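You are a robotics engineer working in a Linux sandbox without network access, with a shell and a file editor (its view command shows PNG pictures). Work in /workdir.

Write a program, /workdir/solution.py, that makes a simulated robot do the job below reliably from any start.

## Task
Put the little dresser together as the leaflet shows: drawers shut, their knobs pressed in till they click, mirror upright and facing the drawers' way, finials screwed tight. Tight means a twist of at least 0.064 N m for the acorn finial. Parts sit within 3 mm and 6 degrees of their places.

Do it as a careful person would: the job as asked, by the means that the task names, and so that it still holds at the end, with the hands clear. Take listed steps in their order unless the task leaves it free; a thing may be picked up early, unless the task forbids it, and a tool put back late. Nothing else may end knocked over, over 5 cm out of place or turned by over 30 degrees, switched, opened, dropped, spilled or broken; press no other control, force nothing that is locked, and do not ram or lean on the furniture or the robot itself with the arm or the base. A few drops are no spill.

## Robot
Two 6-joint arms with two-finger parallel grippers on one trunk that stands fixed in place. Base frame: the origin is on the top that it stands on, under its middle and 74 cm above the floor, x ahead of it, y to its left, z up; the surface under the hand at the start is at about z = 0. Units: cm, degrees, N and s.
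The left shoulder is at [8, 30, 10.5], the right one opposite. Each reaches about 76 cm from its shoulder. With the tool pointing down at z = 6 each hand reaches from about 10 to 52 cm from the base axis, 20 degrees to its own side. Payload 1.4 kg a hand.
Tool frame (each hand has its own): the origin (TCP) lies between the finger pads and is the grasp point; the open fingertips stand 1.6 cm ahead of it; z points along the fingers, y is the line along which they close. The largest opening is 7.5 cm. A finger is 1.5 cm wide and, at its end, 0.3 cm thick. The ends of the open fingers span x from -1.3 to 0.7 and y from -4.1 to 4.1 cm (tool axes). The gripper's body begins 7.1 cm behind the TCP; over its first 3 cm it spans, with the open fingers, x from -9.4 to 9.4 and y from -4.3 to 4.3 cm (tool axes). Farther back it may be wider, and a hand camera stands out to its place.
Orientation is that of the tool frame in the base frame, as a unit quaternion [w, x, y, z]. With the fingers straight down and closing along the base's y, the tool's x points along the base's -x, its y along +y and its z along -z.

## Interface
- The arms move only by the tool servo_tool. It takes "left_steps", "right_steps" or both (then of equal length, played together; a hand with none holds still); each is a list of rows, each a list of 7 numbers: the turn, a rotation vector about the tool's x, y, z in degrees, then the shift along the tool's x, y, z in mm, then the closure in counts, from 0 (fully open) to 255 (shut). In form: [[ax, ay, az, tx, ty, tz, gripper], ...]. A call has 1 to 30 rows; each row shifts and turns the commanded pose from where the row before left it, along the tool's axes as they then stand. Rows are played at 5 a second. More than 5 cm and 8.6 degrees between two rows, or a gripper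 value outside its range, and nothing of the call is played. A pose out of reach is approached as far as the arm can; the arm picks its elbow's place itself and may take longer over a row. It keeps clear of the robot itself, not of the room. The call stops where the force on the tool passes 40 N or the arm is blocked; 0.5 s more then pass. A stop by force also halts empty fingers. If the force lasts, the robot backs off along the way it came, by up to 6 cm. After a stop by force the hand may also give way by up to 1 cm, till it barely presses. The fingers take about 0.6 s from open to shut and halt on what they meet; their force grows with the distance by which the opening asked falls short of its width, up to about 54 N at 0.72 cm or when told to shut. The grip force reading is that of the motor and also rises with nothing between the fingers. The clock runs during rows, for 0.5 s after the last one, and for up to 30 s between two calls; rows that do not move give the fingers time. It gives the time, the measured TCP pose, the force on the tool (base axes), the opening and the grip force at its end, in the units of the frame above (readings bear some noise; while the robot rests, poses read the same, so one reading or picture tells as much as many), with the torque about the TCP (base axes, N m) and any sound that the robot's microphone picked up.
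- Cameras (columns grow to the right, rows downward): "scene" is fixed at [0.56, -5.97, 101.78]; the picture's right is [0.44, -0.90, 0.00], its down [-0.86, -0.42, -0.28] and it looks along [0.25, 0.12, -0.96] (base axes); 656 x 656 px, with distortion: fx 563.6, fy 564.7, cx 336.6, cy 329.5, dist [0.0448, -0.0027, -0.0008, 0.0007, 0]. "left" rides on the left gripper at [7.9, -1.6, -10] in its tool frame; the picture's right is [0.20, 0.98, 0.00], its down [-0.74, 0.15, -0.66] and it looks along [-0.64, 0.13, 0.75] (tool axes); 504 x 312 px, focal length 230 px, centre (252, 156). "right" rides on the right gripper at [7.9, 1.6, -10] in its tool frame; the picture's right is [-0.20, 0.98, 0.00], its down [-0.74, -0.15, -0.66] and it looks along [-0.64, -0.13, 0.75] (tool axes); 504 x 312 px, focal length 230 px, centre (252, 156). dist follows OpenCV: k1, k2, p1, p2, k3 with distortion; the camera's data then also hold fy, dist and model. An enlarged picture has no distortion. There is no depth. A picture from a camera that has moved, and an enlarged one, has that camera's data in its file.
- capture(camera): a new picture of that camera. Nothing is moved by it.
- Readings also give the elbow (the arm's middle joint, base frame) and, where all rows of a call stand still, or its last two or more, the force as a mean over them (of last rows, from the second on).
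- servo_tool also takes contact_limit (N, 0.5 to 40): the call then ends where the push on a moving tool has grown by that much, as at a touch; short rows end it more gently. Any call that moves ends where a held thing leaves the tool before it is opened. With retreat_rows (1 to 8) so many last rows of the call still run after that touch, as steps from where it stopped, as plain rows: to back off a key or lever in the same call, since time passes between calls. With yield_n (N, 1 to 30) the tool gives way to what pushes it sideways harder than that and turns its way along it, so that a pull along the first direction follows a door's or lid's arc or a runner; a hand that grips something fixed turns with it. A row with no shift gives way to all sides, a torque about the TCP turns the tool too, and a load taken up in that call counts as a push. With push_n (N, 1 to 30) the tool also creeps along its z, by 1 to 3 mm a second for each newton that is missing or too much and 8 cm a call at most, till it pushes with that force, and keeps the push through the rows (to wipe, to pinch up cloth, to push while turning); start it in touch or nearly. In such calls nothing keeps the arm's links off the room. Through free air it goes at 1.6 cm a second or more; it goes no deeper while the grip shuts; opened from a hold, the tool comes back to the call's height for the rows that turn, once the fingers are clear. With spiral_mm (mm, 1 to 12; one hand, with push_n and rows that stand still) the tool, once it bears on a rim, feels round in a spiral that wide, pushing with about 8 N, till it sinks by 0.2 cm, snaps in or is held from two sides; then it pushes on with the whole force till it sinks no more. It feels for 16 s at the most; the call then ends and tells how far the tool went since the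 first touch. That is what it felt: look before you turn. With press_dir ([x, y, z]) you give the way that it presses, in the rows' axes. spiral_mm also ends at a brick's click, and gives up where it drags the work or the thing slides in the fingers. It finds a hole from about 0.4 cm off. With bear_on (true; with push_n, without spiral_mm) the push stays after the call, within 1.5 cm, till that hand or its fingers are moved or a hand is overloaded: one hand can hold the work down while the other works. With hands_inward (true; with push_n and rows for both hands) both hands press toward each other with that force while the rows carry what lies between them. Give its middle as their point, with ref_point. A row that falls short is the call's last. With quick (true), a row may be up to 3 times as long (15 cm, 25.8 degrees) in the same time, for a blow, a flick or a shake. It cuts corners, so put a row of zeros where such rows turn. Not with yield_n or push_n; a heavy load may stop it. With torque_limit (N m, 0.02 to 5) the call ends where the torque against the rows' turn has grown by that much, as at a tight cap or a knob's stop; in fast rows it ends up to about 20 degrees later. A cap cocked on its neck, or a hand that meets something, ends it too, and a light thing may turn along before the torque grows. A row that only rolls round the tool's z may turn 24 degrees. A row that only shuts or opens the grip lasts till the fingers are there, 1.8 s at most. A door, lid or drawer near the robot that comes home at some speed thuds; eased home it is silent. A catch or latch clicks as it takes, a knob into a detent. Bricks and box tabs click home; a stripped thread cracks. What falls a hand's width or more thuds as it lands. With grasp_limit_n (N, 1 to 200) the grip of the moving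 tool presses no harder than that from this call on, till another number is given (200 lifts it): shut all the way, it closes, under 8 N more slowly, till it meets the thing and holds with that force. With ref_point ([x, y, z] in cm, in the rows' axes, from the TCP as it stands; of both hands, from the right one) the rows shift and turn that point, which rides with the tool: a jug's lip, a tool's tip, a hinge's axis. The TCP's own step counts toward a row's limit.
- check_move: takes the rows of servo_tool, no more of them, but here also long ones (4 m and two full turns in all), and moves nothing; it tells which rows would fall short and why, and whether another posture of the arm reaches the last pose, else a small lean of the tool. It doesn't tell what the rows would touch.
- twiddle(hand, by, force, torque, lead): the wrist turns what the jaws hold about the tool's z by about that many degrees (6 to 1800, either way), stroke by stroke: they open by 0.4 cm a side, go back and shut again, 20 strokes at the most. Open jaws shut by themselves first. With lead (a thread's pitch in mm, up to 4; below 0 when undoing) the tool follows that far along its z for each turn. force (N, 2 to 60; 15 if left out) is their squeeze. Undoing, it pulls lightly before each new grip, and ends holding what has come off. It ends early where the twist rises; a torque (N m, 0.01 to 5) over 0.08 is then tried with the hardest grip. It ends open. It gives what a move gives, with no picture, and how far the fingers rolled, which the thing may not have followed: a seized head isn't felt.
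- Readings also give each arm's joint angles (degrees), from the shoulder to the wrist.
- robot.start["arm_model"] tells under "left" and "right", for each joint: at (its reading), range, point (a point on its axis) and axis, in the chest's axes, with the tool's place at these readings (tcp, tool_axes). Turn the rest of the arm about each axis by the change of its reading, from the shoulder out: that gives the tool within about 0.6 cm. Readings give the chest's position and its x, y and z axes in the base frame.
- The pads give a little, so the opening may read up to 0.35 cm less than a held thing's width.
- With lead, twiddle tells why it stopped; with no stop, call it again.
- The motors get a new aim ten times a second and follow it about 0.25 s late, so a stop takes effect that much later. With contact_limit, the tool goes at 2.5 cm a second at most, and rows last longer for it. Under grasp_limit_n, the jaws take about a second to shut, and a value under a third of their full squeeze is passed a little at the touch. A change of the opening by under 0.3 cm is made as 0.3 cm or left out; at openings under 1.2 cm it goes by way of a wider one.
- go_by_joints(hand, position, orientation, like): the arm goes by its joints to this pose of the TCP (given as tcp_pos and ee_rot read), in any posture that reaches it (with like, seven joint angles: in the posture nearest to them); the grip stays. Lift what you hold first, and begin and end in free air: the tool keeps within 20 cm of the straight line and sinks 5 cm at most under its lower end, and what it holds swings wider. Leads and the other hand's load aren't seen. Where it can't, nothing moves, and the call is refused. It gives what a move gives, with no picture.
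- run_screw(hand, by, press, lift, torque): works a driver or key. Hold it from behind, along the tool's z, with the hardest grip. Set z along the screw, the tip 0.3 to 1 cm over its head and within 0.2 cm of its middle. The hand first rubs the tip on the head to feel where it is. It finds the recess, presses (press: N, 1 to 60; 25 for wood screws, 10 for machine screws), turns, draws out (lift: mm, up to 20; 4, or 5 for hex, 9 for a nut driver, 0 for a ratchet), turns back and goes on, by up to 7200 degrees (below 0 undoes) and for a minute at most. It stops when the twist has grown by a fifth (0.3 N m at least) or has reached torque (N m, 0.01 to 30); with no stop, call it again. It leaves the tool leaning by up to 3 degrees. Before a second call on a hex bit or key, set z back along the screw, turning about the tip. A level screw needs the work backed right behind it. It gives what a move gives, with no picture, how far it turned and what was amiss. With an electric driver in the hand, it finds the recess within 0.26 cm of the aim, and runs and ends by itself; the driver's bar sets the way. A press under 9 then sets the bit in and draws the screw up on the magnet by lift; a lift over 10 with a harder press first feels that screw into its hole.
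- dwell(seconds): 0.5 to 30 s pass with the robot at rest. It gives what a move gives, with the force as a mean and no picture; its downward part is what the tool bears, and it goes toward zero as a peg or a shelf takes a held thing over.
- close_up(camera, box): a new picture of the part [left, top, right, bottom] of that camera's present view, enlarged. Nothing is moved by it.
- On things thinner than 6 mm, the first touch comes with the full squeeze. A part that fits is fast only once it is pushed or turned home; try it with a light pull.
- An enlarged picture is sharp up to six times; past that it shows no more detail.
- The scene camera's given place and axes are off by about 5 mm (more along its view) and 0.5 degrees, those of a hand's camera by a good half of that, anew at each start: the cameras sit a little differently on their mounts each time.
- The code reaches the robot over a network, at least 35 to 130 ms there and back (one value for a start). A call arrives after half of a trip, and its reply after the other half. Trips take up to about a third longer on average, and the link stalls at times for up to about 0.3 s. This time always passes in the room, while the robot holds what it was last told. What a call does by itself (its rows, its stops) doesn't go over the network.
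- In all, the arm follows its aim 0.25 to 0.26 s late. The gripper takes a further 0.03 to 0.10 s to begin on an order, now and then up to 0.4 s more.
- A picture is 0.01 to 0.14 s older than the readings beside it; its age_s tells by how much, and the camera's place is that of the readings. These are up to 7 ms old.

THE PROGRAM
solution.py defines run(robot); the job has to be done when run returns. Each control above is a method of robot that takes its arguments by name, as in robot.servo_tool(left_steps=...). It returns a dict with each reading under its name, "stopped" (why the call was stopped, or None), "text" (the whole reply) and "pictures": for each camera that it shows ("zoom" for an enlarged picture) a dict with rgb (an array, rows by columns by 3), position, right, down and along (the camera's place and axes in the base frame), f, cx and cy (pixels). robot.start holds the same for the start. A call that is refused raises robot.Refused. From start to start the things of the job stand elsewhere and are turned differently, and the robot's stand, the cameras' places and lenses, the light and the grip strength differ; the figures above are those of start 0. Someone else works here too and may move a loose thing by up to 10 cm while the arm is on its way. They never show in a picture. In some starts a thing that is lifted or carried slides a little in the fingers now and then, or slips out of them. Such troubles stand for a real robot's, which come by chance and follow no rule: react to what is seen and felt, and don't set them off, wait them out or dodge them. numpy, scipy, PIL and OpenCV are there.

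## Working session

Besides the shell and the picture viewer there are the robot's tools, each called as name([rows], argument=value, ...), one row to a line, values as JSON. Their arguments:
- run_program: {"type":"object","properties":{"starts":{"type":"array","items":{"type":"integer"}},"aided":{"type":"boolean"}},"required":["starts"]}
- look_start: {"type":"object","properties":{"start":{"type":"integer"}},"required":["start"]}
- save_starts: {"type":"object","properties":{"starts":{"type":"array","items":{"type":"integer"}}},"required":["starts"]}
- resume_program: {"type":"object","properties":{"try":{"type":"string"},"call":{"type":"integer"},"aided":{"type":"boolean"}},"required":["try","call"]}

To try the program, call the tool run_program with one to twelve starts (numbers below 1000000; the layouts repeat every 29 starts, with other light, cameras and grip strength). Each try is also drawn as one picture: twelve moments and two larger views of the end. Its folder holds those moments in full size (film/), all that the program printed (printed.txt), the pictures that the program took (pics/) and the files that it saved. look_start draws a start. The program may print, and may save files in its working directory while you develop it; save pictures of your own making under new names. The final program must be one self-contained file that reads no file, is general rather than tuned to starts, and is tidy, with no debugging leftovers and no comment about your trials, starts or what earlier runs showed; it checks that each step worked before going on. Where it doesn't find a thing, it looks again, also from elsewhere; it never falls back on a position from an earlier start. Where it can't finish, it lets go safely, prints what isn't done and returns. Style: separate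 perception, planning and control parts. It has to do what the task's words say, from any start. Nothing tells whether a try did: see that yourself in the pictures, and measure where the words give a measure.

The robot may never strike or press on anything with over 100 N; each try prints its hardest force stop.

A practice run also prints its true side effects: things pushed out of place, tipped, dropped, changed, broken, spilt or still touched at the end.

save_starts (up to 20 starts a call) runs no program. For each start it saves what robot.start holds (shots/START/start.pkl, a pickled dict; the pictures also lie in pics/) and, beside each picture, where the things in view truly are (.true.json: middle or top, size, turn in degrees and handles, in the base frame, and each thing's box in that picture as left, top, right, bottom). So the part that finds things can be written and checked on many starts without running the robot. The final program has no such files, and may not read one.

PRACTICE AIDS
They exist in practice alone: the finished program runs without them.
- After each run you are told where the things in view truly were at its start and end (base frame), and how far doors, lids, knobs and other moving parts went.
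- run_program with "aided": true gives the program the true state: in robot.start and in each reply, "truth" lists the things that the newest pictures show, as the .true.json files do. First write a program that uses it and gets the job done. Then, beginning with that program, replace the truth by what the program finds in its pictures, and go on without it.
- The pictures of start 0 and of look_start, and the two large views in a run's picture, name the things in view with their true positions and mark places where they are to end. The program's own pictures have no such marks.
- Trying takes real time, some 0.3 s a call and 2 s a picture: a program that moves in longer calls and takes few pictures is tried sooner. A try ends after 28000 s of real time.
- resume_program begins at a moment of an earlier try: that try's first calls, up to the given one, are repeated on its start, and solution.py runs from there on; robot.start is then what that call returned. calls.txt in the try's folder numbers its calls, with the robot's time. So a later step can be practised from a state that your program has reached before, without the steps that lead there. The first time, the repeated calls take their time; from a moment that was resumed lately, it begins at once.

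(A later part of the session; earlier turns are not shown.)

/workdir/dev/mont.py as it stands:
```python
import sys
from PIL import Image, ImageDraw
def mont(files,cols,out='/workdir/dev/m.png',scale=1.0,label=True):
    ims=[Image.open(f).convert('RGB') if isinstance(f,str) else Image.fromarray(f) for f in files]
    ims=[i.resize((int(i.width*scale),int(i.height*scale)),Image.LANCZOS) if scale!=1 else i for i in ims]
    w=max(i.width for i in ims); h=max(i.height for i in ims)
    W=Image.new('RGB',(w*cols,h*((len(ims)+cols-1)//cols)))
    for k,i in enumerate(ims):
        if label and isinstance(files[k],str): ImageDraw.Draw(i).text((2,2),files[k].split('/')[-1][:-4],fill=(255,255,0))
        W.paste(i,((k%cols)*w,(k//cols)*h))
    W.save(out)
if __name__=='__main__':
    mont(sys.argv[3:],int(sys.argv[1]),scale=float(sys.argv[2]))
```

```bash
cd /workdir; cat src/25_kit.py src/35_bench.py
```

```text
class Kind:
    """One sort of part.

    Holds are (point, closing axis, width, cost) in its frame; a turned part can be spun about its z to suit them.
    Rough holds are good only for moving it. Attitudes are the poses in which it may lie, with its middle over the origin of a level top."""

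    def __init__(self, name, shape, colour, holds=(), attitudes=(), turned=False, boxes=None, rough=(),
                 depths=(0.3, 0.7, 1.0, 1.25)):
        self.name, self.shape, self.colour, self.turned = name, shape, colour, turned
        self.boxes = shape.boxes if boxes is None else np.array(boxes, float)
        lattice = np.vstack([np.stack(np.meshgrid(*(np.linspace(a, b, int((b - a) / 1.5) + 2) for a, b in zip(*corners))),
                                      -1).reshape(-1, 3) for corners in self.boxes])
        if turned:
            lattice = shape.corners
        lattice = lattice[np.unique(np.round(lattice / 0.5), axis=0, return_index=True)[1]]
        self.beads = np.c_[lattice, np.zeros(len(lattice))]
        self.attitudes = [self._lying(attitude) for attitude in attitudes]
        self.head = np.array(holds[0][0], float) if turned else shape.middle
        self.grips, self.rough_grips = ([Grip(np.array(point, float), sign * unit(axis), angle, depth, width, cost)
                                         for point, axis, width, cost in some for sign in (1, -1)[:2 - (turned and not axis[2])]
                                         for angle in range(0, 360, step) for depth in depths]
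                                        for some, step in ((holds, 5), (rough, 10)))

    def headings(self, step):
        """Its attitudes, turned about the vertical in steps of some degrees."""
        return [turn(EZ, yaw) @ attitude for attitude in self.attitudes
                for yaw in ([0] if self.turned and abs(attitude[2, 2]) > 0.99 else range(0, 360, step))]

    def _lying(self, attitude):
        middle = apply(attitude, self.shape.middle)
        return shift(-middle[0], -middle[1], -apply(attitude, np.vstack([self.beads[:, :3], self.shape.corners]))[:, 2].min()) @ attitude


class Grip:
    """A pose of the tool in a part's frame. The hold's point lies between the pads, by depth ahead of the TCP."""

    def __init__(self, point, axis, angle, depth, width, cost):
        self.point, self.axis, self.width, self.cost = point, axis, width, cost + 0.5 * depth
        ahead = unit(axis * axis[2] - EZ + 1e-6 * EX * axis[2])
        self.tool = pose(point, np.c_[np.cross(axis, ahead), axis, ahead]) @ turn(EY, angle) @ shift(0.3 - 0.3 * depth, 0, -depth)


UPRIGHT = np.eye(4)
BOARD = Kind('board', board_shape(), CORK)
CHEST = Kind('chest', chest_shape(), TEAL, [((x, 2.07, 8.35), axis, 2.96, 0) for x in (-8.8, 8.8) for axis in (EX, EY)],
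             [UPRIGHT], boxes=[*chest_shape().boxes, ((-10.5, -5.0, 0), (10.5, 5.0, 1.22))])
DRAWER = Kind('drawer', drawer_shape(), FELT, [((0, -0.25, 0.7), EY, 1.5, 0)], [turn(EX, -1.6)])
KNOB = Kind('knob', knob_shape(), BRASS, [((0, 0, -1.5), EY, 2.0, 0)], [turn(EX, 90)], turned=True, depths=(1.42,))
RAIL = Kind('rail', rail_shape(), CREAM, [((0, 0, 2.6), EY, 0.8, 0)], [UPRIGHT, turn(EX, 90)])
POST = Kind('post', post_shape(), TEAL, [((0, 0, 11.6), EY, 1.58, 0), ((0, 0, 13.6), EY, 1.58, 0.1), ((0, 0, 13.7), EX, 1.58, 0.3)],
            [turn(EX, 90), turn(EX, -90), turn(EY, -90)])
MIRROR = Kind('mirror', mirror_shape(), CREAM, [((x, 0, 13.6 - 0.05 * x * x), EY, 1.18, 0.15 * abs(x)) for x in (0, -1.5, 1.5, -2.5, 2.5, -3.5, 3.5)],
              [turn(EX, 90), turn(EX, -90)], boxes=mirror_boxes())
FINIAL = Kind('finial', finial_shape(), CREAM, [((0, 0, 2.0), EY, 2.4, 0)], [turn(EX, 90), turn(EX, 122), UPRIGHT], turned=True,
              rough=[((0, 0, 2.0), (0, 0.84, 0.54), 2.55, 1.0), ((0, 0, 1.7), EZ, 3.4, 1.5)])

BOARD_TOP, CHEST_TOP, MIRROR_PINS = 0.6, 7.4, (0, -0.04, 7.78)

# How the kit is laid out in the holders of its board, with the play that each holder leaves (cm, degrees).
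KIT = [(DRAWER, shift(-20.5, y, 2.82) @ turn(EX, -1.6) @ shift(y=-4.3), (0.3, 0.3, 0.02), (0.2, 0.1, 1.5)) for y in (-7.1, 6.4)]
KIT += [(KNOB, shift(-31.5, y, 2.39) @ turn(EX, -90), (0.1, 0.02, 0.2), (1.0, 3.0, 0)) for y in (1.0, -7.0)]
KIT += [(RAIL, shift(23.5, -2.5, BOARD_TOP), (0.2, 0.08, 0.02), (3.0, 0.1, 0.7))]
KIT += [(POST, flat(x, -9.5, BOARD_TOP, yaw), (0.1, 0.1, 0.03), (4.0, 4.0, 3.0)) for x, yaw in ((17.5, 0), (24.5, 180))]
KIT += [(MIRROR, shift(23.5, 5.5, BOARD_TOP), (0.2, 0.08, 0.02), (2.0, 0.1, 0.7))]


class Seat:
    """Where a part belongs on another one.

    It goes in along an axis, first touches at the point mouth (both in its own frame) and then has depth to go.
    Once in by catch, it has surely found the opening. In place, it has some play (cm, degrees) about that point.
    It is offered with a lean (a rotation vector in degrees) and shifted by an offset. Where the half sizes of its end
    are given as corner, the lean makes a corner lead, which is set inside the opening by that offset."""

    def __init__(self, part, base, local, axis, mouth, depth, catch, play, lean=(0, 0, 0), offset=(0, 0, 0), corner=(0, 0, 0)):
        self.part, self.base, self.local, self.depth, self.catch, self.play = part, base, local, depth, catch, play
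        self.axis, self.mouth, self.lean, self.offset, self.corner = (np.array(v, float) for v in (axis, mouth, lean, offset, corner))
        self.cornered, self.until = self.corner.any(), 0.0

    @property
    def inward(self):
        """Signs that lead from the leading corner to the middle of the part's end."""
        return np.sign(np.cross(self.lean, self.axis)) if self.cornered else np.ones(3)

    @property
    def tip(self):
        return self.mouth - self.inward * self.corner

    def pose(self, short=0.0, offset=0.0, lean=0.0):
        """The part's pose when it still has so far to go, with shares of its offset and its lean."""
        leaning = self.lean * lean
        return (self.base.pose @ self.local @ pose(offset * self.inward * self.offset - short * self.axis)
                @ turn_about(self.tip, leaning, norm(leaning)))

    def tool(self, *stage):
        """The pose of the tool that holds the part at such a stage."""
        return self.pose(*stage) @ inverse(self.part.local)

    @property
    def way_in(self):
        return self.pose()[:3, :3] @ self.axis

    @property
    def entry(self):
        return apply(self.pose(self.depth), self.mouth)

    def landmarks(self, room=0.0):
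        """Points round the part's leading end, just before it enters."""
        corners = self.part.shape.corners
        leading = corners[np.abs((corners - self.mouth) @ self.axis) < 0.3]
        leading = np.array(list(itertools.product(*zip(leading.min(0) - room, leading.max(0) + room))))
        return apply(self.pose(self.depth + 0.5), leading)

    def short(self, point=None):
        """How far the part, or a point of it, still has to go."""
        point = self.mouth if point is None else point
        return float((apply(self.pose(), point) - apply(self.part.pose, point)) @ self.way_in)

    @property
    def caught(self):
        """Whether the part is so far in that it has surely found its opening."""
        return self.short() < self.depth - self.catch and norm(self.aside()) < 0.5

    def aside(self):
        """How far the part's leading end lies beside its line, as a vector."""
        return apply(self.part.pose, self.mouth) - apply(self.pose(self.short()), self.mouth)


class Part(Node):
    """A thing on the bench. It is unknown, lies loose, or rides with its holder, a hand or the dresser."""

    def __init__(self, kind):
        super().__init__(kind.name, shape=kind.shape)
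        self.kind, self.known, self.play, self.pivot = kind, False, None, np.eye(4)

    @property
    def middle(self):
        return apply(self.pose, self.shape.middle)

    @property
    def corners(self):
        return apply(self.pose, self.shape.corners)

    def surroundings(self, room):
        """The corners of a box round it, with some room to spare."""
        corners = self.corners
        return np.array(list(itertools.product(*zip(corners.min(0) - room, corners.max(0) + room))))

    def angle_to(self, frame):
        return angle_between(self.pose[:3, 2], frame[:3, 2]) if self.kind.turned else distance(self.pose, frame)[1]

    def lay(self, frame):
        """Notes that it lies loose at about this pose."""
        self.parent, self.local, self.known, self.play = None, frame.copy(), True, None
        self.loosen()

    def ride(self, parent, frame, play, pivot=np.eye(4)):
        """Notes that it sits in or on something, with some play (cm, degrees) about a frame given in its own."""
        self.parent, self.known, self.play, self.pivot = parent, True, play, pivot
        self.place(frame)
        self.loosen()

    def loosen(self, scale=1.0):
        """Allows for the ways in which it can lie otherwise than thought."""
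        if self.play:
            self.doubt(*(scale * np.array(spread) for spread in self.play), self.pose @ self.pivot)
        elif self.kind.turned:
            along = unit(self.pose[:3, 2] * (1, 1, 0) + (1e-3, 0, 0))
            self.doubt((0.3 * scale, 0.3 * scale, 0.12), (0, 4 * scale, 5 * scale),
                       pose(self.middle, np.c_[along, np.cross(EZ, along), EZ]))
        else:
            self.doubt((0.25 * scale, 0.25 * scale, 0.01), (0.05, 0.05, 1.2 * scale), pose(self.middle))


class Bench:
    """What is known of the board and the parts, and the looking that keeps it up to date."""

    def __init__(self, link):
        self.link, self.start = link, link.robot.start['pictures']
        self.overhead = Node('scene camera', camera_pose(self.start['scene']))
        self.board, self.chest = Part(BOARD), Part(CHEST)
        self.kit = [Part(kind) for kind, *_ in KIT]
        self.drawers, self.knobs, (self.rail,), self.posts, (self.mirror,) = (
            [part for part in self.kit if part.kind is kind] for kind in (DRAWER, KNOB, RAIL, POST, MIRROR))
        self.finials = [Part(FINIAL), Part(FINIAL)]
        self.parts = [self.board, self.chest] + self.kit + self.finials

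    def known(self):
        return [part for part in self.parts if part.known]

    def loose(self):
        """The known parts that lie about or in their holders."""
        return [part for part in self.known()[1:] if part.parent in (None, self.board)]

    def scene(self):
        return self.known() + [hand.node for hand in self.link.hands]

    def support(self, points):
        """Height of the board or the table under points."""
        local = apply(inverse(self.board.pose), points)
        return BOARD_TOP * ((np.abs(local[..., 0]) < 36) & (np.abs(local[..., 1]) < 15))

    def resting(self, part):
        """The pose in which a part comes to lie when it is let go where it is."""
        frame = part.pose
        if part.kind.turned:
            attitude = min(part.kind.attitudes, key=lambda other: abs(other[2, 2] - frame[2, 2]))
            yaw = np.degrees(np.arctan2(frame[0, 2], -frame[1, 2]))
        else:
            attitude = max(part.kind.attitudes, key=lambda other: other[2, :3] @ frame[2, :3])
            yaw = yaw_of(frame[:3, :3] @ attitude[:3, :3].T)
        return flat(*part.middle[:2], self.support(part.middle), yaw) @ attitude

    def holders(self, part):
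        """The pose and the play in each holder that suits a part and has no other in it."""
        homes = [(self.board.pose @ home, play) for kind, home, *play in KIT if kind is part.kind]
        return [(frame, play) for frame, play in homes
                if all(distance(other.pose, frame)[0] > 2 for other in self.known() if other is not part)]

    def lodge(self, part):
        """Tells whether a loose part lies in a holder, and if so notes that."""
        for frame, play in self.holders(part):
            if norm((apply(frame, part.shape.middle) - part.middle)[:2]) < 1.6 and part.angle_to(frame) < 20:
                part.ride(self.board, frame, play)
                return True
        return False

    def view(self, hand=None, box=None, picture=None):
        """A picture from a hand or, with none, from the scene camera."""
        picture = picture or self.link.picture(hand.side if hand else 'scene', box)
        screens = [other.spheres()[0] + (0, 0, 0, 0.4) for other in self.link.hands if other is not hand]
        return View(picture, hand.camera if hand else self.overhead, np.vstack(screens))

    def close_view(self, hand, points, least=130):
        """An enlarged picture round some points, or None if they are not in the camera's field."""
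        wide = View(self.start[hand.side if hand else 'scene'], hand.camera if hand else self.overhead)
        pixels, depths = wide.project(np.asarray(points))
        pixels = pixels[(depths > 3) & wide.inside(pixels, -30)]
        if not len(pixels):
            return None
        size = wide.size * np.clip(max((np.ptp(pixels, axis=0) + 30) / wide.size), least / wide.size[0], 1)
        corner = np.clip((pixels.min(0) + pixels.max(0) - size) / 2, 0, wide.size - size)
        return self.view(hand, np.r_[corner, corner + size])

    def all_views(self):
        """Pictures from both hands, and enlarged ones of both halves of the board from the scene camera."""
        halves = [apply(self.board.pose, list(itertools.product(xs, (-22, 18), (0, 10)))) for xs in ((-42, 2), (-2, 42))]
        return [self.view(hand) for hand in self.link.hands] + [self.close_view(None, points) for points in halves]

    def measure(self, views, subjects=(), least=0.33):
        """Fits the cameras' carriers and the subjects to some views.

        Returns the subjects that were recognised, by at least some share of their outline."""
        hands = [hand for hand in self.link.hands if any(view.camera is hand.camera for view in views)]
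        carriers = [hand.node for hand in hands] + [self.overhead] * any(view.camera is self.overhead for view in views)
        parts = list(subjects) + [part for part in (self.board, self.chest) if part.known and part not in subjects]
        widened = False
        while True:
            pairs = [(view, part) for view in views for part in parts if self._may_show(view, part)]
            fit = Fit(carriers + [part for part in subjects if part in parts], self.scene())
            for carrier in carriers:
                fit.hunt([(view, part) for view, part in pairs if carrier in view.camera.chain()
                          and carrier not in part.chain()], [carrier])
            for part in fit.free[len(carriers):]:
                fit.hunt([(view, shown) for view, shown in pairs if part in shown.chain()], [part])
            fit.refine(pairs)
            evidence = {part: fit.evidence(part) for part in parts}
            absent = [part for part, (share, count) in evidence.items() if count and share < (least if part in subjects else 0.33)]
            if not absent:
                break
            fit.undo()
            if widened:
                parts = [part for part in parts if part not in absent]
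            else:
                widened = True
                for hand in hands:
                    hand.distrust()
        for hand in hands:
            hand.learn(fit.cov_of(hand.node))
        self.last_fit = fit
        return [part for part in subjects if part in parts and evidence[part][1] >= 20]

    def missing(self, parts):
        """Those of some parts that new pictures from all cameras should show where they were, but do not."""
        views, missed = self.all_views(), []
        self.measure(views)
        for part in parts:
            part.loosen(1.5)
            fit, pairs = Fit([part], self.scene()), [(view, part) for view in views if self._may_show(view, part)]
            fit.hunt(pairs)
            fit.refine(pairs)
            share, count = fit.evidence()
            fit.undo()
            if count >= 15 and share < 0.42:
                missed.append(part)
        return missed

    @staticmethod
    def _may_show(view, part):
        pixel, depth = view.project(part.middle)
        return depth > -part.shape.radius and (depth < 2 * part.shape.radius
                                               or view.inside(pixel, -1.5 * part.shape.radius * view.focal[0] / depth))

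    def calibrate(self, hand, view):
        """Finds how a hand's camera sits on its mount, from the edges of the fingers."""
        size, view.size = view.size, np.minimum(view.size, (view.size[0], 225))
        fit = Fit([hand.camera], [hand.node])
        fit.hunt([(view, hand.node)])
        fit.refine([(view, hand.node)])
        view.size = size
        if fit.evidence()[0] < 0.35:
            fit.undo()

    def find_board(self):
        """Finds the board with the kit in its holders, and the hands' true places beside it, in the first pictures."""
        solids = list(BOARD.shape.solids)
        for kind, home, *_ in KIT:
            solids += [Solid(*np.split(apply(home, solid.corners), 2), solid.material) for solid in kind.shape.solids]
        views = [self.view(hand, picture=self.start[hand.side]) for hand in self.link.hands]
        overhead = self.view(picture=self.start['scene'])
        for hand, view in zip(self.link.hands, views):
            self.calibrate(hand, view)
        maps = [ColourMap(view, [hand.node for hand in self.link.hands]) for view in [overhead] + views]
        spots = np.stack(np.meshgrid(np.arange(24, 41, 0.8), np.arange(-8, 13, 0.8), 0), -1).reshape(-1, 3)
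        guesses = likely_poses(maps, Shape(solids), CORK, [turn(EZ, yaw) for yaw in range(-104, -75, 2)], spots, 45, 1)
        if not guesses:
            raise Trouble('the board was not found')
        self.board.lay(guesses[0][1])
        for part, (_, home, cm, degrees) in zip(self.kit, KIT):
            part.ride(self.board, self.board.pose @ home, (cm, degrees))
        for finial in self.finials:
            finial.place(self.board.pose @ shift(25, -8, BOARD_TOP))
        self.board.loosen(3)
        self.overhead.doubt(0.3, 0.3)
        fit = Fit([self.board, self.overhead], self.scene())
        pairs = [(overhead, part) for part in self.known()]
        fit.hunt(pairs, [self.board])
        fit.refine(pairs)
        self.overhead.doubt(0.1, 0.1)
        for view in views:
            self.measure([view], [part for part in self.kit if part.shape.radius > 4])
        return [overhead] + views

    def find(self, part, views, centre, radius, shunned=()):
        """Searches some views for a part that lies loose within a radius of a point, but not at some shunned points."""
        kind, part.known, was = part.kind, False, (part.parent, part.local)
        maps = [ColourMap(view, self.scene()) for view in views]
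        step = float(np.clip(kind.shape.radius / 8, 0.35, 1.0))
        spots = np.stack(np.meshgrid(*[np.arange(-radius, radius, step)] * 2, 0), -1).reshape(-1, 3)
        spots = spots[np.linalg.norm(spots, axis=1) < radius] + (centre[0], centre[1], 0)
        for point in [*shunned, *(other.middle for other in self.known() if other.kind is kind)]:
            spots = spots[np.linalg.norm((spots - point)[:, :2], axis=1) > 2.0]
        spots[:, 2] = self.support(spots)
        height = apply(kind.attitudes[0], kind.shape.middle)[2] * EZ
        votes = [m.vote(spots + height, kind.colour) for m in maps]
        if kind is not MIRROR:
            spots = spots[np.max([chance * usable for chance, usable in votes], 0) > 0.4]
        attitudes, best = kind.headings(30 if kind.turned else 10), (0.58 if kind.turned else 0.42, None)
        for colours, frame in likely_poses(maps, kind.shape, kind.colour, attitudes, spots, 9 if kind.turned else 16):
            part.lay(frame)
            part.loosen(2.5)
            fit, pairs = Fit([part], self.scene()), [(view, part) for view in views]
            fit.hunt(pairs)
            fit.refine(pairs)
            share, count = fit.evidence()
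            if count >= 10 and share + 0.15 * min(colours - 0.4, 0.4) > best[0]:
                best = share + 0.15 * min(colours - 0.4, 0.4), part.pose
        if best[1] is None:
            part.known, (part.parent, part.local) = False, was
        else:
            part.lay(best[1])
        self.last_score = best[0]
        return part.known

    def orient(self, part, views):
        """Tries a loose turned part in every attitude about its head, and keeps the one that explains the most edges.

        Returns the share of its outline that was found."""
        eye, head = views[-1].camera.pose[:3, 3], apply(part.pose, part.kind.head)
        pairs, ground, results = [(view, part) for view in views], self.support(head), []

        def tried(frame, doubt):
            part.lay(frame)
            part.loosen(doubt)
            fit = Fit([part], self.scene())
            fit.refine(pairs, (5.0, 2.0))
            share, count = fit.evidence()
            return (share - 0.35) * count, share, part.pose

        for attitude in part.kind.headings(24):
            frame = shift(z=ground) @ attitude
            local = apply(frame, part.kind.head)
            spot = eye + (head - eye) * (local[2] - eye[2]) / min(head[2] - eye[2], -1)
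            results.append(tried(shift(*(spot - local)[:2]) @ frame, 1.5))
        _, share, frame = max(results, key=lambda result: result[0])
        part.lay(frame)
        return share
```

```bash
cd /workdir; cat dev/harness.py dev/build.py dev/ed.py dev/mk.sh; ls dev; cat dev/y1.py dev/y3.py; nproc
```

```text
# ---------------------------------------------------------------- development harness
import json, sys, pickle, io, base64, time, traceback, zlib
np.set_printoptions(precision=2, suppress=True, linewidth=200)
KINDS = {k.name: k for k in (BOARD, CHEST, DRAWER, KNOB, RAIL, POST, MIRROR, FINIAL)}
DEV = dict(calls=0, pics=0, t=0.0, n=0, log=open('log.txt', 'w') if 'OFFLINE' not in globals() else None, cpu=time.process_time())
CLASSES = {c.__name__: c for c in list(globals().values()) if isinstance(c, type) and c.__module__ == Job.__module__}

def log(*a, show=False):
    s = '[%d %.0fs] ' % (DEV['calls'], DEV['t']) + ' '.join(str(x) for x in a)
    if DEV['log']: DEV['log'].write(s + '\n'); DEV['log'].flush()
    if show or DEV.get('verbose'): print(s)

def dumps(obj, job):
    ids = {id(job.link.robot): ('robot',), id(job.bench.start): ('start',)}
    for n, k in KINDS.items(): ids[id(k)] = ('kind', n); ids[id(k.shape)] = ('shape', n)
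    for n, c in CLASSES.items(): ids[id(c)] = ('class', n)
    for h in job.link.hands: ids[id(h.node.shape)] = ('fingers', h.gap)
    class P(pickle.Pickler):
        def persistent_id(self, o): return ids.get(id(o))
    f = io.BytesIO(); P(f).dump(obj); return f.getvalue()

def loads(data, robot, start):
    class U(pickle.Unpickler):
        def persistent_load(self, p):
            return {'robot': lambda: robot, 'start': lambda: start, 'kind': lambda: KINDS[p[1]], 'shape': lambda: KINDS[p[1]].shape,
                    'class': lambda: CLASSES[p[1]], 'fingers': lambda: finger_shape(p[1])}[p[0]]()
    return U(io.BytesIO(data)).load()

View.__getstate__ = lambda self: {k: v for k, v in self.__dict__.items() if k not in ('rgb', 'looks')}
View.__copy__ = lambda self: (lambda v: (v.__dict__.update(self.__dict__), v)[1])(View.__new__(View))
def around(cls, name):
    def deco(f):
        old = getattr(cls, name); setattr(cls, name, lambda self, *a, **k: f(old, self, *a, **k))
    return deco

@around(View, '__init__')
def _(old, self, picture, *a, **k):
    old(self, picture, *a, **k); self.meta = {k: v for k, v in picture.items() if k != 'rgb'}

@around(Link, 'call')
def _(old, self, name, **k):
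    r = old(self, name, **k); DEV['calls'] += 1; DEV['t'] = r.get('t', DEV['t'])
    if name in ('capture', 'close_up'):
        DEV['pics'] += 1; key = k['camera'] if name == 'capture' else 'zoom'
        r['pictures'][key]['file'] = '%03d_%s' % (DEV['calls'], key)
        cv2.imwrite('p%s.png' % r['pictures'][key]['file'], np.ascontiguousarray(r['pictures'][key]['rgb'][..., ::-1]), [cv2.IMWRITE_PNG_COMPRESSION, 1])
    else:
        DEV['reply'] = r
        extra = [l for l in str(r.get('text', '')).split('\n') if not l.startswith(('left_', 'right_', 't:', 'chest '))]
        extra = [l for l in extra if l.strip() and 'joints allow a turn' not in l and 'stops so far' not in l]
        if extra or r.get('stopped'): log('REPLY', extra, r.get('stopped'), [a for a in r if not a.startswith(('left', 'right', 'chest')) and a not in ('t', 'text', 'stopped', 'pictures')])
    if r.get('truth'):
        if DEV['log']:
            with open('truth.txt', 'a') as f: f.write(json.dumps([DEV['calls'], DEV['t'], [[t['name'], t['centre'], t.get('yaw'), t.get('tilt')] for t in r['truth']]]) + '\n')
        DEV['truth'] = r['truth']; now = [(t['centre'], t['tilt']) for t in r['truth'] if 'arched' in t['name']]
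        if now and now != DEV.get('mirror') and now[0][0][2] > 18.3 and now[0][0][2] < 19: log('TRUE mirror', now)
        DEV['mirror'] = now or DEV.get('mirror')
    return r

@around(Bench, 'measure')
def _(old, self, views, subjects=(), *a):
    job = DEV['job']
    if DEV['log'] and DEV.get('dump', True):
        DEV['n'] += 1; open('m%04d.pkl' % DEV['calls'], 'wb').write(dumps((job, views, list(subjects)), job))
    before = [n.pose for n in list(subjects) + [h.node for h in self.link.hands]]; t = time.process_time()
    r = old(self, views, subjects, *a); fit = self.last_fit
    log('  measure', len(views), ' '.join('%s ev %.2f/%d mv %.2f/%.1f' % (p.name, *fit.evidence(p), *distance(b, p.pose)) + ('' if p in r else ' ABSENT') for p, b in zip(subjects, before)),
        'hands', ' '.join('%.2f/%.1f' % distance(b, h.pose) for b, h in zip(before[-2:], self.link.hands)), 'cpu %.1f' % (time.process_time() - t))
    return r

@around(Hand, 'aims')
def _(old, self, postures):
    slack = self.kinematics.slack(np.atleast_2d(postures))
    if slack.min() < 2.5: log('  near limit', self.side, np.atleast_2d(postures)[slack.argmin()].round(1))
    return old(self, postures)

@around(Hand, 'aim_anew')
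def _(old, self, command):
    b = self.push
    try: old(self, command)
    finally: log('  AIM ANEW', self.side, b, '->', self.push)

@around(Hand, 'glide')
def _(old, self, *tools, **k):
    q = self.posture; old(self, *tools, **k); goal = self.kinematics.solve(tools[-1])
    log('  glide', self.side, 'want', goal - q, 'left', goal - self.posture, 'err', tools[-1][:3, 3] - self.pose[:3, 3])

@around(Hand, 'press')
def _(old, self, tool, force, point, *a, **k):
    local = apply(inverse(self.pose), point); old(self, tool, force, point, *a, **k)
    log('  press', self.side, force.round(1), a, 'moved', apply(self.pose, local) - point, 'turned', np.degrees(rotvec(self.pose @ inverse(tool))).round(1))

@around(Hand, 'set_gap')
def _(old, self, gap, force=None):
    old(self, gap, force); log('  gap', self.side, gap, force, '->', self.gap, DEV['reply'].get(self.side + '_grasp_force'))

@around(Worker, 'travel')
def _(old, self, hand, goal, *a, **k):
    t = time.process_time(); old(self, hand, goal, *a, **k)
    log(' travel', hand.side, 'to', hand.pose[:3, 3], 'q', goal.round(0), 'left', goal - hand.posture, 'cpu %.1f' % (time.process_time() - t))

@around(Worker, 'take')
def _(old, self, part, choice, *a, **k):
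    tool = choice.start @ choice.grip.tool
    log('take', part.name, choice.hand.side, 'z', tool[:3, 2], 'x', tool[:3, 0], 'depth', apply(inverse(choice.grip.tool), choice.grip.point)[2].round(2), 'score %.2f' % choice.score)
    return old(self, part, choice, *a, **k)

@around(Worker, 'check')
def _(old, self, seat, *a, **k):
    try: return old(self, seat, *a, **k)
    finally: log(' check', seat.part.name, 'in %.2f tip %.2f' % (seat.depth - seat.short(), seat.depth - seat.short(seat.tip)), 'aside', seat.base.pose[:3, :3].T @ seat.aside(), 'turn', np.degrees(difference(seat.pose(), seat.part.pose)[3:]).round(1))

def run(robot):
    if globals().get('RESUME'):
        job, first, DEV['t'], start = loads(zlib.decompress(base64.b64decode(RESUME)), robot, None)
        job.bench.start = {k: dict(v, rgb=np.zeros(v['shape'], np.uint8)) for k, v in start.items()}
        DEV['calls'] = RESUME_CALL
    else:
        job, first = Job(robot), 0
    DEV['job'] = job
    job.__dict__.setdefault('dropped', []); job.__dict__.setdefault('shutting', {}); job.__dict__.setdefault('seat', None); job.__dict__.setdefault('clicked', [])
    if globals().get('FIRST'): first = [n.replace(' ', '') for n, _ in job.steps()].index(FIRST)
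    start = {k: dict({a: b for a, b in v.items() if a != 'rgb'}, shape=v['rgb'].shape) for k, v in job.bench.start.items()}
    for k, v in job.bench.start.items(): v['file'] = '000_' + k
    wall = time.time()
    for index, (name, step) in list(enumerate(job.steps()))[first:]:
        if DEV['log']: open('state_%s_%d.pkl' % (name.replace(' ', ''), DEV['calls']), 'wb').write(dumps((job, index, DEV['t'], start), job))
        log('==', name)
        try: job.attempt(name, step) if hasattr(job, 'attempt') else step()
        except Exception as e:
            log('FAILED', name, repr(e), show=True); log(traceback.format_exc(), show=not isinstance(e, Trouble)); break
        if name.replace(' ', '') == globals().get('LAST'):
            if DEV['log']: open('state_end_%d.pkl' % DEV['calls'], 'wb').write(dumps((job, index + 1, DEV['t'], start), job))
            break
    log('end pics', DEV['pics'], 'cpu %.0f' % (time.process_time() - DEV['cpu']), 'wall %.0f' % (time.time() - wall), show=True)

@around(Bench, 'orient')
def _(old, self, part, views):
    b = part.pose; r = old(self, part, views); log(' orient', part.name, '%.2f' % r, part.middle, part.pose[:3, 2], 'was', b[:3, 2]); return r

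@around(Bench, 'find')
def _(old, self, part, views, *a, **k):
    t = time.process_time(); r = old(self, part, views, *a, **k); log(' find', part.name, r, '%.2f' % self.last_score, part.middle, 'cpu %.1f' % (time.process_time() - t)); return r

def print(*a, _print=print, **k):
    s = ' '.join(str(x) for x in a)
    if sys.exc_info()[1] is not None and not s.startswith('['):
        tb = traceback.extract_tb(sys.exc_info()[2])
        log('TROUBLE', s, '<', ' '.join(f.name for f in tb if f.name not in ('_', '<lambda>', 'attempt')))
        if not isinstance(sys.exc_info()[1], Trouble): log(traceback.format_exc())
        s = '[%d] %s' % (DEV['calls'], s[:110])
    _print(s, **k)

@around(Bench, 'missing')
def _(old, self, parts):
    shares, ev = [], Fit.evidence
    def spy(fit, node=None):
        r = ev(fit, node)
        if len(fit.free) == 1 and fit.free[0] in parts and node is None: shares.append('%s %.2f/%d' % (fit.free[0].name[:3], *r))
        return r
    Fit.evidence = spy; t = time.process_time()
    try: r = old(self, parts)
    finally: Fit.evidence = ev
    log(' review', ' '.join(shares), 'MISSING' if r else '', [p.name for p in r], 'cpu %.1f' % (time.process_time() - t)); return r

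@around(Worker, 'stroke')
def _(old, self, hand, finial, swing, squeeze):
    r = old(self, hand, finial, swing, squeeze); log(' stroke', len(swing), squeeze, r and round(r, 3), 'short %.2f' % (finial.local[2, 3] - 14.45)); return r

@around(Job, 'mirror_lean')
def _(old, self):
    r = old(self); log(' lean %.1f' % r, [(t['centre'], t['tilt']) for t in DEV.get('truth') or [] if 'arched' in t['name']]); return r
import sys,glob,base64,zlib,re
# usage: build.py final | [last=STEP] [resume=runs/X/state_name_call.pkl] [extra.py ...]
t=''.join(open(f).read() for f in sorted(glob.glob('/workdir/src/*.py')))
if 'final' not in sys.argv:
    t+=open('/workdir/dev/harness.py').read()
    for a in sys.argv[1:]:
        if a.startswith('last='): t+='\nLAST=%r\n'%a[5:]
        elif a.startswith('first='): t+='\nFIRST=%r\n'%a[6:]
        elif a.startswith('resume='):
            f=glob.glob(a[7:]+'*')[0]; c=int(re.findall(r'(\d+)\.pkl',f)[0]); print(f,'call',c)
            t+='\nRESUME=%r\nRESUME_CALL=%d\n'%(base64.b64encode(zlib.compress(open(f,'rb').read())).decode(),c)
        else: t+='\n'+open(a).read()
open('/workdir/solution.py','w').write(t.rstrip('\n')+'\n'); compile(t,'solution.py','exec')
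def sub(f,a,b,n=1):
    f='/workdir/src/'+[x for x in __import__('os').listdir('/workdir/src') if x.startswith(f)][0] if len(f)==2 else f
    t=open(f).read(); assert t.count(a)>=1,(f,a); open(f,'w').write(t.replace(a,b) if n==0 else t.replace(a,b,n))
def cut(f,a,b,new):
    f='/workdir/src/'+[x for x in __import__('os').listdir('/workdir/src') if x.startswith(f)][0] if len(f)==2 else f
    t=open(f).read(); i=t.index(a); j=t.index(b,i) if b else len(t); open(f,'w').write(t[:i]+new+t[j:])
#!/bin/bash
# mk.sh "extras" starts...
x=$1; shift; a=(); b=(); i=0; for s in "$@"; do if ((i++%2)); then b+=($s); else a+=($s); fi; done
cd /workdir/dev; (python3 mock.py $x ${a[@]} > /tmp/a.txt 2>&1 & python3 mock.py $x ${b[@]} > /tmp/b.txt 2>&1; wait)
cat /tmp/a.txt /tmp/b.txt | sed 's/\[[0-9]* [0-9]*s\] TIGHT [a-z]* \(0.[0-3]\|-0.[0-2]\) .*//' | tr -d '\n' | sed 's/wall [0-9]*/\n/g; s/  */ /g; s/\[ /[/g; s/ \]/]/g' | tr -d "'" | cut -c1-${W:-700}
D.json
ba.py
ba2.py
base.py
build.py
e.py
e1.py
e2.py
e3.py
e_.py
ed.py
harness.py
j0.pkl
j16.pkl
kin.py
lg.sh
lib.py
m.png
m2.png
mk.sh
mkstate.py
mock.py
models0.py
mont.py
ov.py
rep.py
selfrows.pkl
showbrace.py
skip.py
src_old
t1.py
t10.py
t11.py
t12.py
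t13.py
t14.py
t15.py
t16.py
t17.py
t18.py
t19.py
t2.py
t20.py
t21.py
t22.py
t23.py
t24.py
t25.py
t26.py
t27.py
t28.py
t29.py
t3.py
t30.py
t31.py
t32.py
t33.py
t34.py
t4.py
t5.py
t6.py
t7.py
t8.py
t9.py
tr.py
x.py
x1.py
x2.py
x3.py
x4.py
y1.py
y2.py
y3.py
_sw=Planner.sweep
def sw(self,part):
    t=time.time(); r=_sw(self,part); log('SWEEP',part.middle,r and (r[0].side,r[1][:,:3,3].round(1).tolist(),r[0].reach(r[1]).round().tolist()),'%.1fs'%(time.time()-t),show=True); return r
Planner.sweep=sw
_f2=Hand.follow
def f2(self,way,pace=1.0,free=True):
    P=DEV['job'].planner; room=P.room(self); room.obstacles=room.obstacles[:2]; Q=paced(self.kinematics,np.vstack([self.posture,way]),1.0); g=room.clearance(Q)
    if g.min()<0.2: print('\nWHY',g.argmin(),len(g),Q[g.argmin()].round()); why(room,Q[g.argmin()])
    return _f2(self,way,pace,free)
Hand.follow=f2
2
```

```bash
cd /workdir; cat dev/mock.py dev/lib.py; cat src/00_head.py
```

```text
from lib import *
# belief is truth: checks planning only
class Mock:
    class Refused(Exception): pass
    def __init__(s,st): s.start=pickle.load(open(f'/workdir/shots/{st}/start.pkl','rb')); s.t=0
    def go_by_joints(s,**k): return {}
    def servo_tool(s,**k):
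        r={'stopped':None}; job=DEV['job']; n=0
        for h in job.link.hands:
            rows=k.get(h.side+'_steps')
            if rows:
                n=len(rows); assert n<=30
                for row in rows:
                    assert norm(row[:3])<=8.6 and norm(row[3:6])<=50,row
                    s.cmd[h]=displaced(s.cmd[h],np.r_[np.array(row[3:6])/10,np.radians(row[:3])])
                q=h.kinematics.solve(s.cmd[h]); a=np.zeros(7); a[JOINTS]=q*h.kinematics.signs+SQUARE
                r[h.side+'_joint angles']=a; g=7.5*(1-rows[-1][6]/255)
                r[h.side+'_finger_gap']=max(g,s.width.get(h,0)-0.1)
                if g>s.width.get(h,0)+0.3 and h.gap<g-0.3: s.width[h]=0
        s.t+=n*0.2+0.6; r['t']=s.t; r.update(left_force=0,right_force=0,text=''); r['heard']='snap'; return r
Hand.bending=lambda self,*a: np.zeros(6)
Leads.lead=lambda self,w: 0*self.values[:,1]*w
Worker.look=lambda self,hands,subjects,*a,**k: DEV.__setitem__('pics',DEV['pics']+len(hands)) or True
_take=Worker.take
def take(self,part,choice,*a,**k):
    R=self.link.robot; sg=Hand.set_gap
    def set_gap(h,gap,force=None):
        if gap==0: R.width[h]=choice.grip.width
        sg(h,gap,force)
    Hand.set_gap=set_gap
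    try: return _take(self,part,choice,*a,**k)
    finally: Hand.set_gap=sg
Worker.take=take
_follow=Hand.follow
def follow(self,way,pace=1.0,free=True):
    P=DEV['job'].planner; room=P.room(self); B=P.bench
    room.obstacles=room.obstacles[:2]; g=room.clearance(paced(self.kinematics,np.vstack([self.posture,way]),1.0))
    if g.min()<0.4:
        import inspect; log('TIGHT',self.side,g.min().round(1),[f.function for f in inspect.stack()[1:9] if f.function not in ('_','<lambda>','glide','run','<module>')],show=True)
    return _follow(self,way,pace,free)
Hand.follow=follow
def survey(self):
    B=self.bench; T=things(DEV['st']); R=self.link.robot
    R.cmd={h:h.command.copy() for h in self.link.hands}; R.width={}
    B.board.lay(truepose([t for t in T if 'board' in t['name']][0])); B.chest.lay(truepose([t for t in T if 'chest' in t['name']][0]))
    for part,(_,home,cm,dg) in zip(B.kit,KIT): part.ride(B.board,B.board.pose@home,(cm,dg))
    for f,t in zip(B.finials,[t for t in T if 'finial' in t['name']]): f.lay(truepose(t)); f.lay(B.resting(f))
Job.survey=survey
Mock.dwell=lambda s,**k: {'left_moment':[0,0,0.3*(DEV.get('sq',0)>10)],'right_moment':[0,0,0.3*(DEV.get('sq',0)>10)]}
Bench.missing=lambda self,parts: []
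def inspect(self,part):
    if not any(self.watch(h,part.surroundings(1.5),toward=-2*EZ,blind=9.0) for h in self.free_hands(part.middle)): log('NOVIEW',part.name,show=True)
    return True
Worker.inspect=lambda self,part: (inspect(self,part), self.bench.lodge(part) if part.kind is KNOB and part.parent is None else 0)[0]
_stroke=Worker.stroke
def stroke(self,hand,finial,swing,sq):
    DEV['sq']=sq; R=self.link.robot; sg=Hand.set_gap
    if len(swing)<18 and finial.local[2,3]>14.9: log('SWING',len(swing),show=True)
    def set_gap(h,gap,force=None):
        if gap==0: R.width[h]=2.4
        sg(h,gap,force)
    Hand.set_gap=set_gap
    try: return _stroke(self,hand,finial,swing,sq)
    finally: Hand.set_gap=sg; finial.local[2,3]=14.45
Worker.stroke=stroke
_move=Worker.move
def move(self,part,choice):
    if choice: log('MOVE',part.name,choice.hand.side,apply(inverse(self.bench.board.pose),[part.middle,choice.end[:3,3]])[:,:2].round().tolist(),show=True)
    _move(self,part,choice)
Worker.move=move
_up=Job.set_upright
def up(self):
    m=self.bench.mirror; m.local=m.local@turn_about(MIRROR_PINS,EX,-9); _up(self)
Job.set_upright=up

if __name__=='__main__':
    DEV['verbose']='-v' in sys.argv
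    for a in sys.argv[1:]:
        if a.endswith('.py'): exec(open(a).read())
    for st in [int(a) for a in sys.argv[1:] if a.isdigit()] or range(20):
        DEV.update(st=st,calls=0,pics=0,t=0,cpu=time.process_time()); print('S%d'%st,end=' '); run(Mock(st))
import sys,pickle,json,time,os,glob
sys.path.insert(0,'/workdir/dev')
for _f in sorted(glob.glob('/workdir/src/*.py')): exec(compile(open(_f).read(),_f,'exec'))
OFFLINE=True
exec(compile(open('/workdir/dev/harness.py').read(),'/workdir/dev/harness.py','exec'))
from mont import mont
np.set_printoptions(precision=2,suppress=True,linewidth=200)
def campose(p):
    R=Rotation.from_matrix(np.c_[p['right'],p['down'],p['along']]).as_matrix(); return pose(p['position'],R)
def draw(view,nodes,scene,up=1,im=None):
    im=cv2.resize(view.rgb,None,fx=up,fy=up,interpolation=cv2.INTER_CUBIC) if im is None else im
    for n in nodes:
        o=Outline(view,n,scene,spacing=6/up,most=3000)
        if len(o.points)==0: continue
        for u in o.in_picture()[0]:
            x,y=np.round((u+0.5)*up-0.5).astype(int); im[y,x]=(255,255,0) if im[y,x].mean()<150 else (255,0,0)
    return im
MAKE={'little teal chest':'chest','little drawer':'drawer','scalloped rail':'rail','mirror post':'post','arched mirror':'mirror','brass drawer knob':'knob','acorn finial':'finial','dresser project board':'board'}
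def truepose(t):
    k=MAKE[t['name']]; c=np.array(t['centre'],float); F=flat(*c,t['yaw'])
    if k=='board': return F@shift(z=-1.4)
    if k=='chest': return F@shift(z=-4.3)
    if k=='drawer': return F@turn(EX,-1.8)@shift(y=-4.3)
    if k=='rail': return F@shift(z=-1.75)
    if k=='post': return F@shift(-0.5,0,-7.75)
    if k=='mirror': return F@shift(z=-7.2)
    if k=='knob': return F@turn(EX,-90)@shift(z=0.7)
    if k=='finial': return F@turn(EX,t['tilt'])@shift(z=-1.7)
def things(start):
    out=[]
    for c in ('scene','left','right'):
        for t in json.load(open(f'/workdir/shots/{start}/pics/000_{c}.true.json'))['things']:
            if t['name'] in MAKE and not any(t['centre']==o['centre'] and t['name']==o['name'] for o in out): out.append(t)
    return out
def why(room,q):
    arm,gr,fi,tools=room.body.spheres(np.atleast_2d(q),room.gap)
    for nm,s in (('arm',arm[:,4:]),('gripper',gr),('fingers',fi)):
        g=[round(float(box_gaps(s,[o])[0]),1) for o in room.obstacles]; print(nm,g,'other',bead_gaps(s,room.others).round(1),'self',bead_gaps(s,arm[:,:10]).round(1))
from PIL import Image
def load_measure(run,call):
    run=run if '/' in run else '/workdir/runs/'+run
    job,views,subjects=loads(open(f'{run}/m{call:04d}.pkl','rb').read(),None,None); DEV['job']=job
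    for v in views:
        m=dict(v.meta); m['rgb']=np.array(Image.open(f"{run}/pics/{m['file']}.png" if m['file'].startswith('000') else f"{run}/p{m['file']}.png").convert('RGB')); size=v.size
        View.__init__(v,m,v.camera,v.screens); v.meta=m
    return job,views,subjects
"""Assembles the little dresser with two arms.

The file has five parts: geometry (shapes of the kit and of the robot), perception (fitting those shapes to
pictures), planning (kinematics, clearances, paths), control (moving a soft arm exactly) and the job itself.
Lengths are in cm and angles in degrees unless a name says otherwise. Poses are 4 x 4 matrices.
"""
import contextlib
import copy
import functools
import itertools
import re

import cv2
import numpy as np
from scipy.linalg import block_diag
from scipy.spatial.transform import Rotation
```

```bash
cd /workdir; for f in runs/04[3-6]_start*/log.txt; do awk -v f=$(basename $(dirname $f)) '/take knob/{k=1} k&&/gap (left|right) 0 /{printf "%s:%s/%s ", substr(f,1,3) substr(f,10), $(NF-1), $NF; k=0}' $f; done; echo; sed -n 1,40p src/20_shapes.py | grep -n -A16 "def board_shape"; grep -n "def \|^class " src/10_geom.py src/30_vision.py
```

```text
0450:1.82/54.0 0450:1.88/27.2 0450:1.85/27.2 04512:1.86/51.3 04512:1.86/27.9 04514:1.84/60.0 04514:1.87/29.4 04519:1.84/52.8 04519:1.88/26.2 0455:0.0/44.0 0455:1.84/58.1 0458:1.84/59.2 0458:1.87/29.2 0458:1.85/27.9 0460:1.85/53.6 0460:1.88/26.2 0460:1.85/54.0 04610:1.84/49.9 04610:1.88/28.4 04610:1.84/50.3 04612:1.83/50.9 04612:1.86/29.1 04612:1.83/51.6 04614:1.84/59.7 04614:1.87/29.3 04614:1.84/60.1 04616:1.84/59.6 04616:1.87/29.7 04616:1.84/60.1 04617:1.84/54.3 04617:1.87/26.4 04617:1.85/53.7 04619:1.84/52.9 04619:1.84/31.0 04619:1.84/53.2 0463:1.96/53.1 0463:1.84/52.7 0463:1.87/26.9 0463:1.85/52.6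 0465:1.84/57.7 0465:1.87/28.4 0465:1.96/57.9 0465:1.96/57.9 0465:1.96/58.3 0465:1.96/57.9 0467:1.83/58.7 0467:1.87/28.6 0467:1.83/58.7 0468:1.84/59.1 0468:1.87/28.9 0468:1.84/59.1 0469:1.83/52.8 
src/10_geom.py:9:def unit(v):
src/10_geom.py:14:def norm(v):
src/10_geom.py:18:def wrap(angle):
src/10_geom.py:22:def rotation(vector):
src/10_geom.py:27:def rotvec(matrix):
src/10_geom.py:32:def pose(position=(0, 0, 0), axes=None):
src/10_geom.py:40:def shift(x=0.0, y=0.0, z=0.0):
src/10_geom.py:44:def turn(axis, degrees):
src/10_geom.py:48:def turn_about(point, axis, degrees):
src/10_geom.py:52:def flat(x, y, z, yaw):
src/10_geom.py:56:def inverse(frame):
src/10_geom.py:60:def apply(frame, points):
src/10_geom.py:64:def yaw_of(frame):
src/10_geom.py:68:def angle_between(a, b):
src/10_geom.py:72:def difference(a, b):
src/10_geom.py:78:def displaced(frame, step):
src/10_geom.py:82:def distance(a, b):
src/10_geom.py:88:def blend(a, b, share):
src/10_geom.py:95:class Solid:
src/10_geom.py:98:    def __init__(self, ring_a, ring_b, material, smooth=False):
src/10_geom.py:115:def prism(outline, axis, start, end, material):
src/10_geom.py:120:def box(xs, ys, zs, material):
src/10_geom.py:124:def walls(outer_x, outer_y, inner_x, inner_y, zs, material):
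src/10_geom.py:130:def lathe(profile, material, frame=np.eye(4), sides=16, smooth=False):
src/10_geom.py:139:def span(half, middle=0.0):
src/10_geom.py:143:class Shape:
src/10_geom.py:146:    def __init__(self, solids):
src/10_geom.py:161:    def cast(self, origin, rays):
src/30_vision.py:16:def twist_matrix(frame):
src/30_vision.py:24:class Node:
src/30_vision.py:27:    def __init__(self, name, local=np.eye(4), shape=None, parent=None):
src/30_vision.py:32:    def pose(self):
src/30_vision.py:35:    def chain(self):
src/30_vision.py:38:    def place(self, frame):
src/30_vision.py:41:    def doubt(self, cm, degrees, about=None):
src/30_vision.py:48:def camera_pose(picture):
src/30_vision.py:53:class View:
src/30_vision.py:58:    def __init__(self, picture, camera, screens=np.zeros((0, 4))):
src/30_vision.py:71:    def frozen(self):
src/30_vision.py:77:    def project(self, points):
src/30_vision.py:82:    def rays(self, pixels):
src/30_vision.py:86:    def inside(self, pixels, border=0):
src/30_vision.py:89:    def sample(self, pixels):
src/30_vision.py:93:    def likeness(self):
src/30_vision.py:103:def cast(nodes, eye, rays):
src/30_vision.py:116:def screened(spheres, eye, rays):
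src/30_vision.py:124:class Outline:
src/30_vision.py:127:    def __init__(self, view, node, scene, spacing=4.0, most=300):
src/30_vision.py:153:    def _keep(self, chosen, most):
src/30_vision.py:158:    def _telling(self, scene, eye):
src/30_vision.py:181:    def in_picture(self):
src/30_vision.py:188:    def strengths(self, reach):
src/30_vision.py:202:    def peaks(self, reach):
src/30_vision.py:211:    def search(self, reach):
src/30_vision.py:215:    def misfit(self, width):
src/30_vision.py:223:    def jacobian(self, free):
src/30_vision.py:240:class Fit:
src/30_vision.py:245:    def __init__(self, free, scene):
src/30_vision.py:252:    def undo(self):
src/30_vision.py:256:    def cov_of(self, node):
src/30_vision.py:260:    def _outlines(self, pairs, most):
src/30_vision.py:264:    def _step(self, step):
src/30_vision.py:268:    def hunt(self, pairs, nodes=None):
src/30_vision.py:298:    def refine(self, pairs, widths=(3.0, 1.8)):
src/30_vision.py:316:    def evidence(self, node=None):
src/30_vision.py:323:class ColourMap:
src/30_vision.py:328:    def __init__(self, view, scene):
src/30_vision.py:336:    def vote(self, points, materials):
src/30_vision.py:345:    def samples(self, shape, frame, count):
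src/30_vision.py:364:    def match(self, shape, colour, frame, shifts, count):
src/30_vision.py:373:def likely_poses(maps, shape, colour, attitudes, spots, count=12, most=4):
```

```bash
cd /workdir; grep -E "TROUBLE|FAILED" runs/046_start*/log.txt | sed 's/runs.046_//; s/.log.txt//' | cut -c1-150 | awk '{k=$1; c[substr(k,1,index(k,":"))]++; if (c[substr(k,1,index(k,":"))]<=3) print}'; grep -A22 "def board_shape" src/20_shapes.py
```

```text
start0:[875 1542s] TROUBLE finial 2: a move was cut short: the arm would meet the robot's body < put_finial fetch pick_up take settle glide follow pla
start0:[896 1568s] TROUBLE finial 2: a move was cut short: the arm would meet the robot's body < put_finial fetch pick_up take settle glide follow pla
start0:[917 1595s] TROUBLE finial 2: a move was cut short: the arm would meet the robot's body < put_finial fetch pick_up take settle glide follow pla
start10:[748 1307s] TROUBLE finial 2: something holds the left arm back < put_finial fetch pick_up locate inspect watch travel follow
start10:[912 1550s] TROUBLE finial 2: the finial would not go in < put_finial enter
start10:[1067 1793s] TROUBLE finial 2: the finial would not go in < put_finial enter
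start12:[440 694s] TROUBLE post 2: the post would not lift < put_tenon fetch pick_up lift
start12:[468 760s] TROUBLE post 2: the right arm found no free way < recover review locate search inspect watch travel
start12:[572 988s] TROUBLE post 2: the post was not found < put_tenon fetch pick_up take review locate search
start14:[65 171s] TROUBLE chest: the finial has been moved < set_chest clear move take
start14:[718 1164s] TROUBLE finial 1: the finial is not on its stud < put_finial screw_down
start14:[737 1192s] TROUBLE finial 1: the finial is not on its stud < put_finial screw_down
start16:[652 1022s] TROUBLE finial 1: a move was stopped: stopped in row 7 (right hand): the held thing left the tool; the commanded pose is now the m
start16:[881 1554s] TROUBLE finial 2: the right arm found no free way < put_finial fetch pick_up take travel
start16:[902 1574s] TROUBLE finial 2: a move was cut short: the arm would meet the robot's body < put_finial fetch pick_up take settle glide follow pl
start17:[46 109s] TROUBLE chest: a move was cut short: the arm would meet the robot's body < set_chest clear move set_down settle glide follow play
start17:[152 272s] TROUBLE drawer 1: a move was cut short: the arm would meet the other arm < put_drawer leave let_go glide follow play
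start17:[559 883s] TROUBLE mirror: the mirror would not lift < put_mirror fetch pick_up lift
start19:[71 141s] TROUBLE drawer 1: the drawer has been moved < put_drawer fetch pick_up take
start19:[567 846s] TROUBLE post 2: the post would not lift < put_tenon fetch pick_up lift
start19:[611 918s] TROUBLE post 2: the post would not lift < put_tenon fetch pick_up lift
start3:[182 276s] TROUBLE knob 1: the knob would not lift < put_knob fetch pick_up lift
start5:[264 405s] TROUBLE knob 2: the knob would not lift < put_knob fetch pick_up lift
start5:[294 444s] TROUBLE knob 2: the knob would not lift < put_knob fetch pick_up lift
start5:[324 490s] TROUBLE knob 2: the knob would not lift < put_knob fetch pick_up lift
start7:[234 366s] TROUBLE drawer 2: a move was cut short: the arm would meet the other arm < put_drawer glide follow play
start7:[270 417s] TROUBLE drawer 2: a move was cut short: the arm would meet the other arm < put_drawer glide follow play
start7:[325 504s] TROUBLE drawer 2: a move was cut short: the arm would meet the other arm < put_drawer glide follow play
start8:[208 396s] TROUBLE knob 1: the left arm found no free way < put_knob fetch travel
start8:[419 685s] TROUBLE post 1: something holds the right arm back < put_tenon fetch travel follow
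start8:[898 1574s] TROUBLE finial 2: the finial is not where it was < put_finial fetch pick_up take
start9:[252 423s] TROUBLE knob 2: a move was cut short: the arm would meet the robot's body < put_knob fetch pick_up take settle glide follow play
start9:[268 434s] TROUBLE knob 2: a move was cut short: the arm would meet the robot's body < put_knob fetch pick_up take glide follow play
start9:[277 442s] TROUBLE knob 2: the left arm found no free way < put_knob fetch pick_up take travel
def board_shape():
    pieces = box(span(36.0), span(15.0), (0, 0.6), CORK) + box((14.95, 27.0), (-11.5, -7.5), (0.6, 2.38), WOOD)
    for side in (-1, 1):
        pieces += box(span(5.0, 23.5), (-2.5 + side * 0.51, -2.5 + side * 1.48), (0.6, 1.38), WOOD)
        pieces += box(span(5.0, 23.5), (5.5 + side * 0.67, 5.5 + side * 1.66), (0.6, 2.77), WOOD)
    for y in (0, 8):
        pieces += box(span(1.3, -31.5), span(1.6, y - 8.4), (0.6, 1.39), WOOD)
        for side in (-1, 1):
            pieces += box((side * 0.7 - 31.5, side * 0.95 - 31.5), span(1.52, y - 8.4), (1.39, 1.61), WOOD)
    return Shape(pieces)


def finger_shape(gap):
    """Both fingers and the gripper's body, in the tool's frame."""
    pieces = []
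    for side in (-1, 1):
        rings = [[(front, side * (gap / 2 + inner), z), (front, side * (gap / 2 + outer), z),
                  (back, side * (gap / 2 + outer), z), (back, side * (gap / 2 + inner), z)]
                 for z, front, back, inner, outer in ((1.65, 0.5, -0.71, 0.02, 0.31), (-0.94, 0.58, -2.82, 0.06, 0.68),
                                                      (-5.73, 0.54, -6.72, 0.38, 2.69))]
        pieces += [Solid(rings[0], rings[1], DARK), Solid(rings[1], rings[2], DARK)]
    return Shape(pieces + box((-9.4, 0.7), span(4.6), (-8.0, -4.9), UNKNOWN))
```

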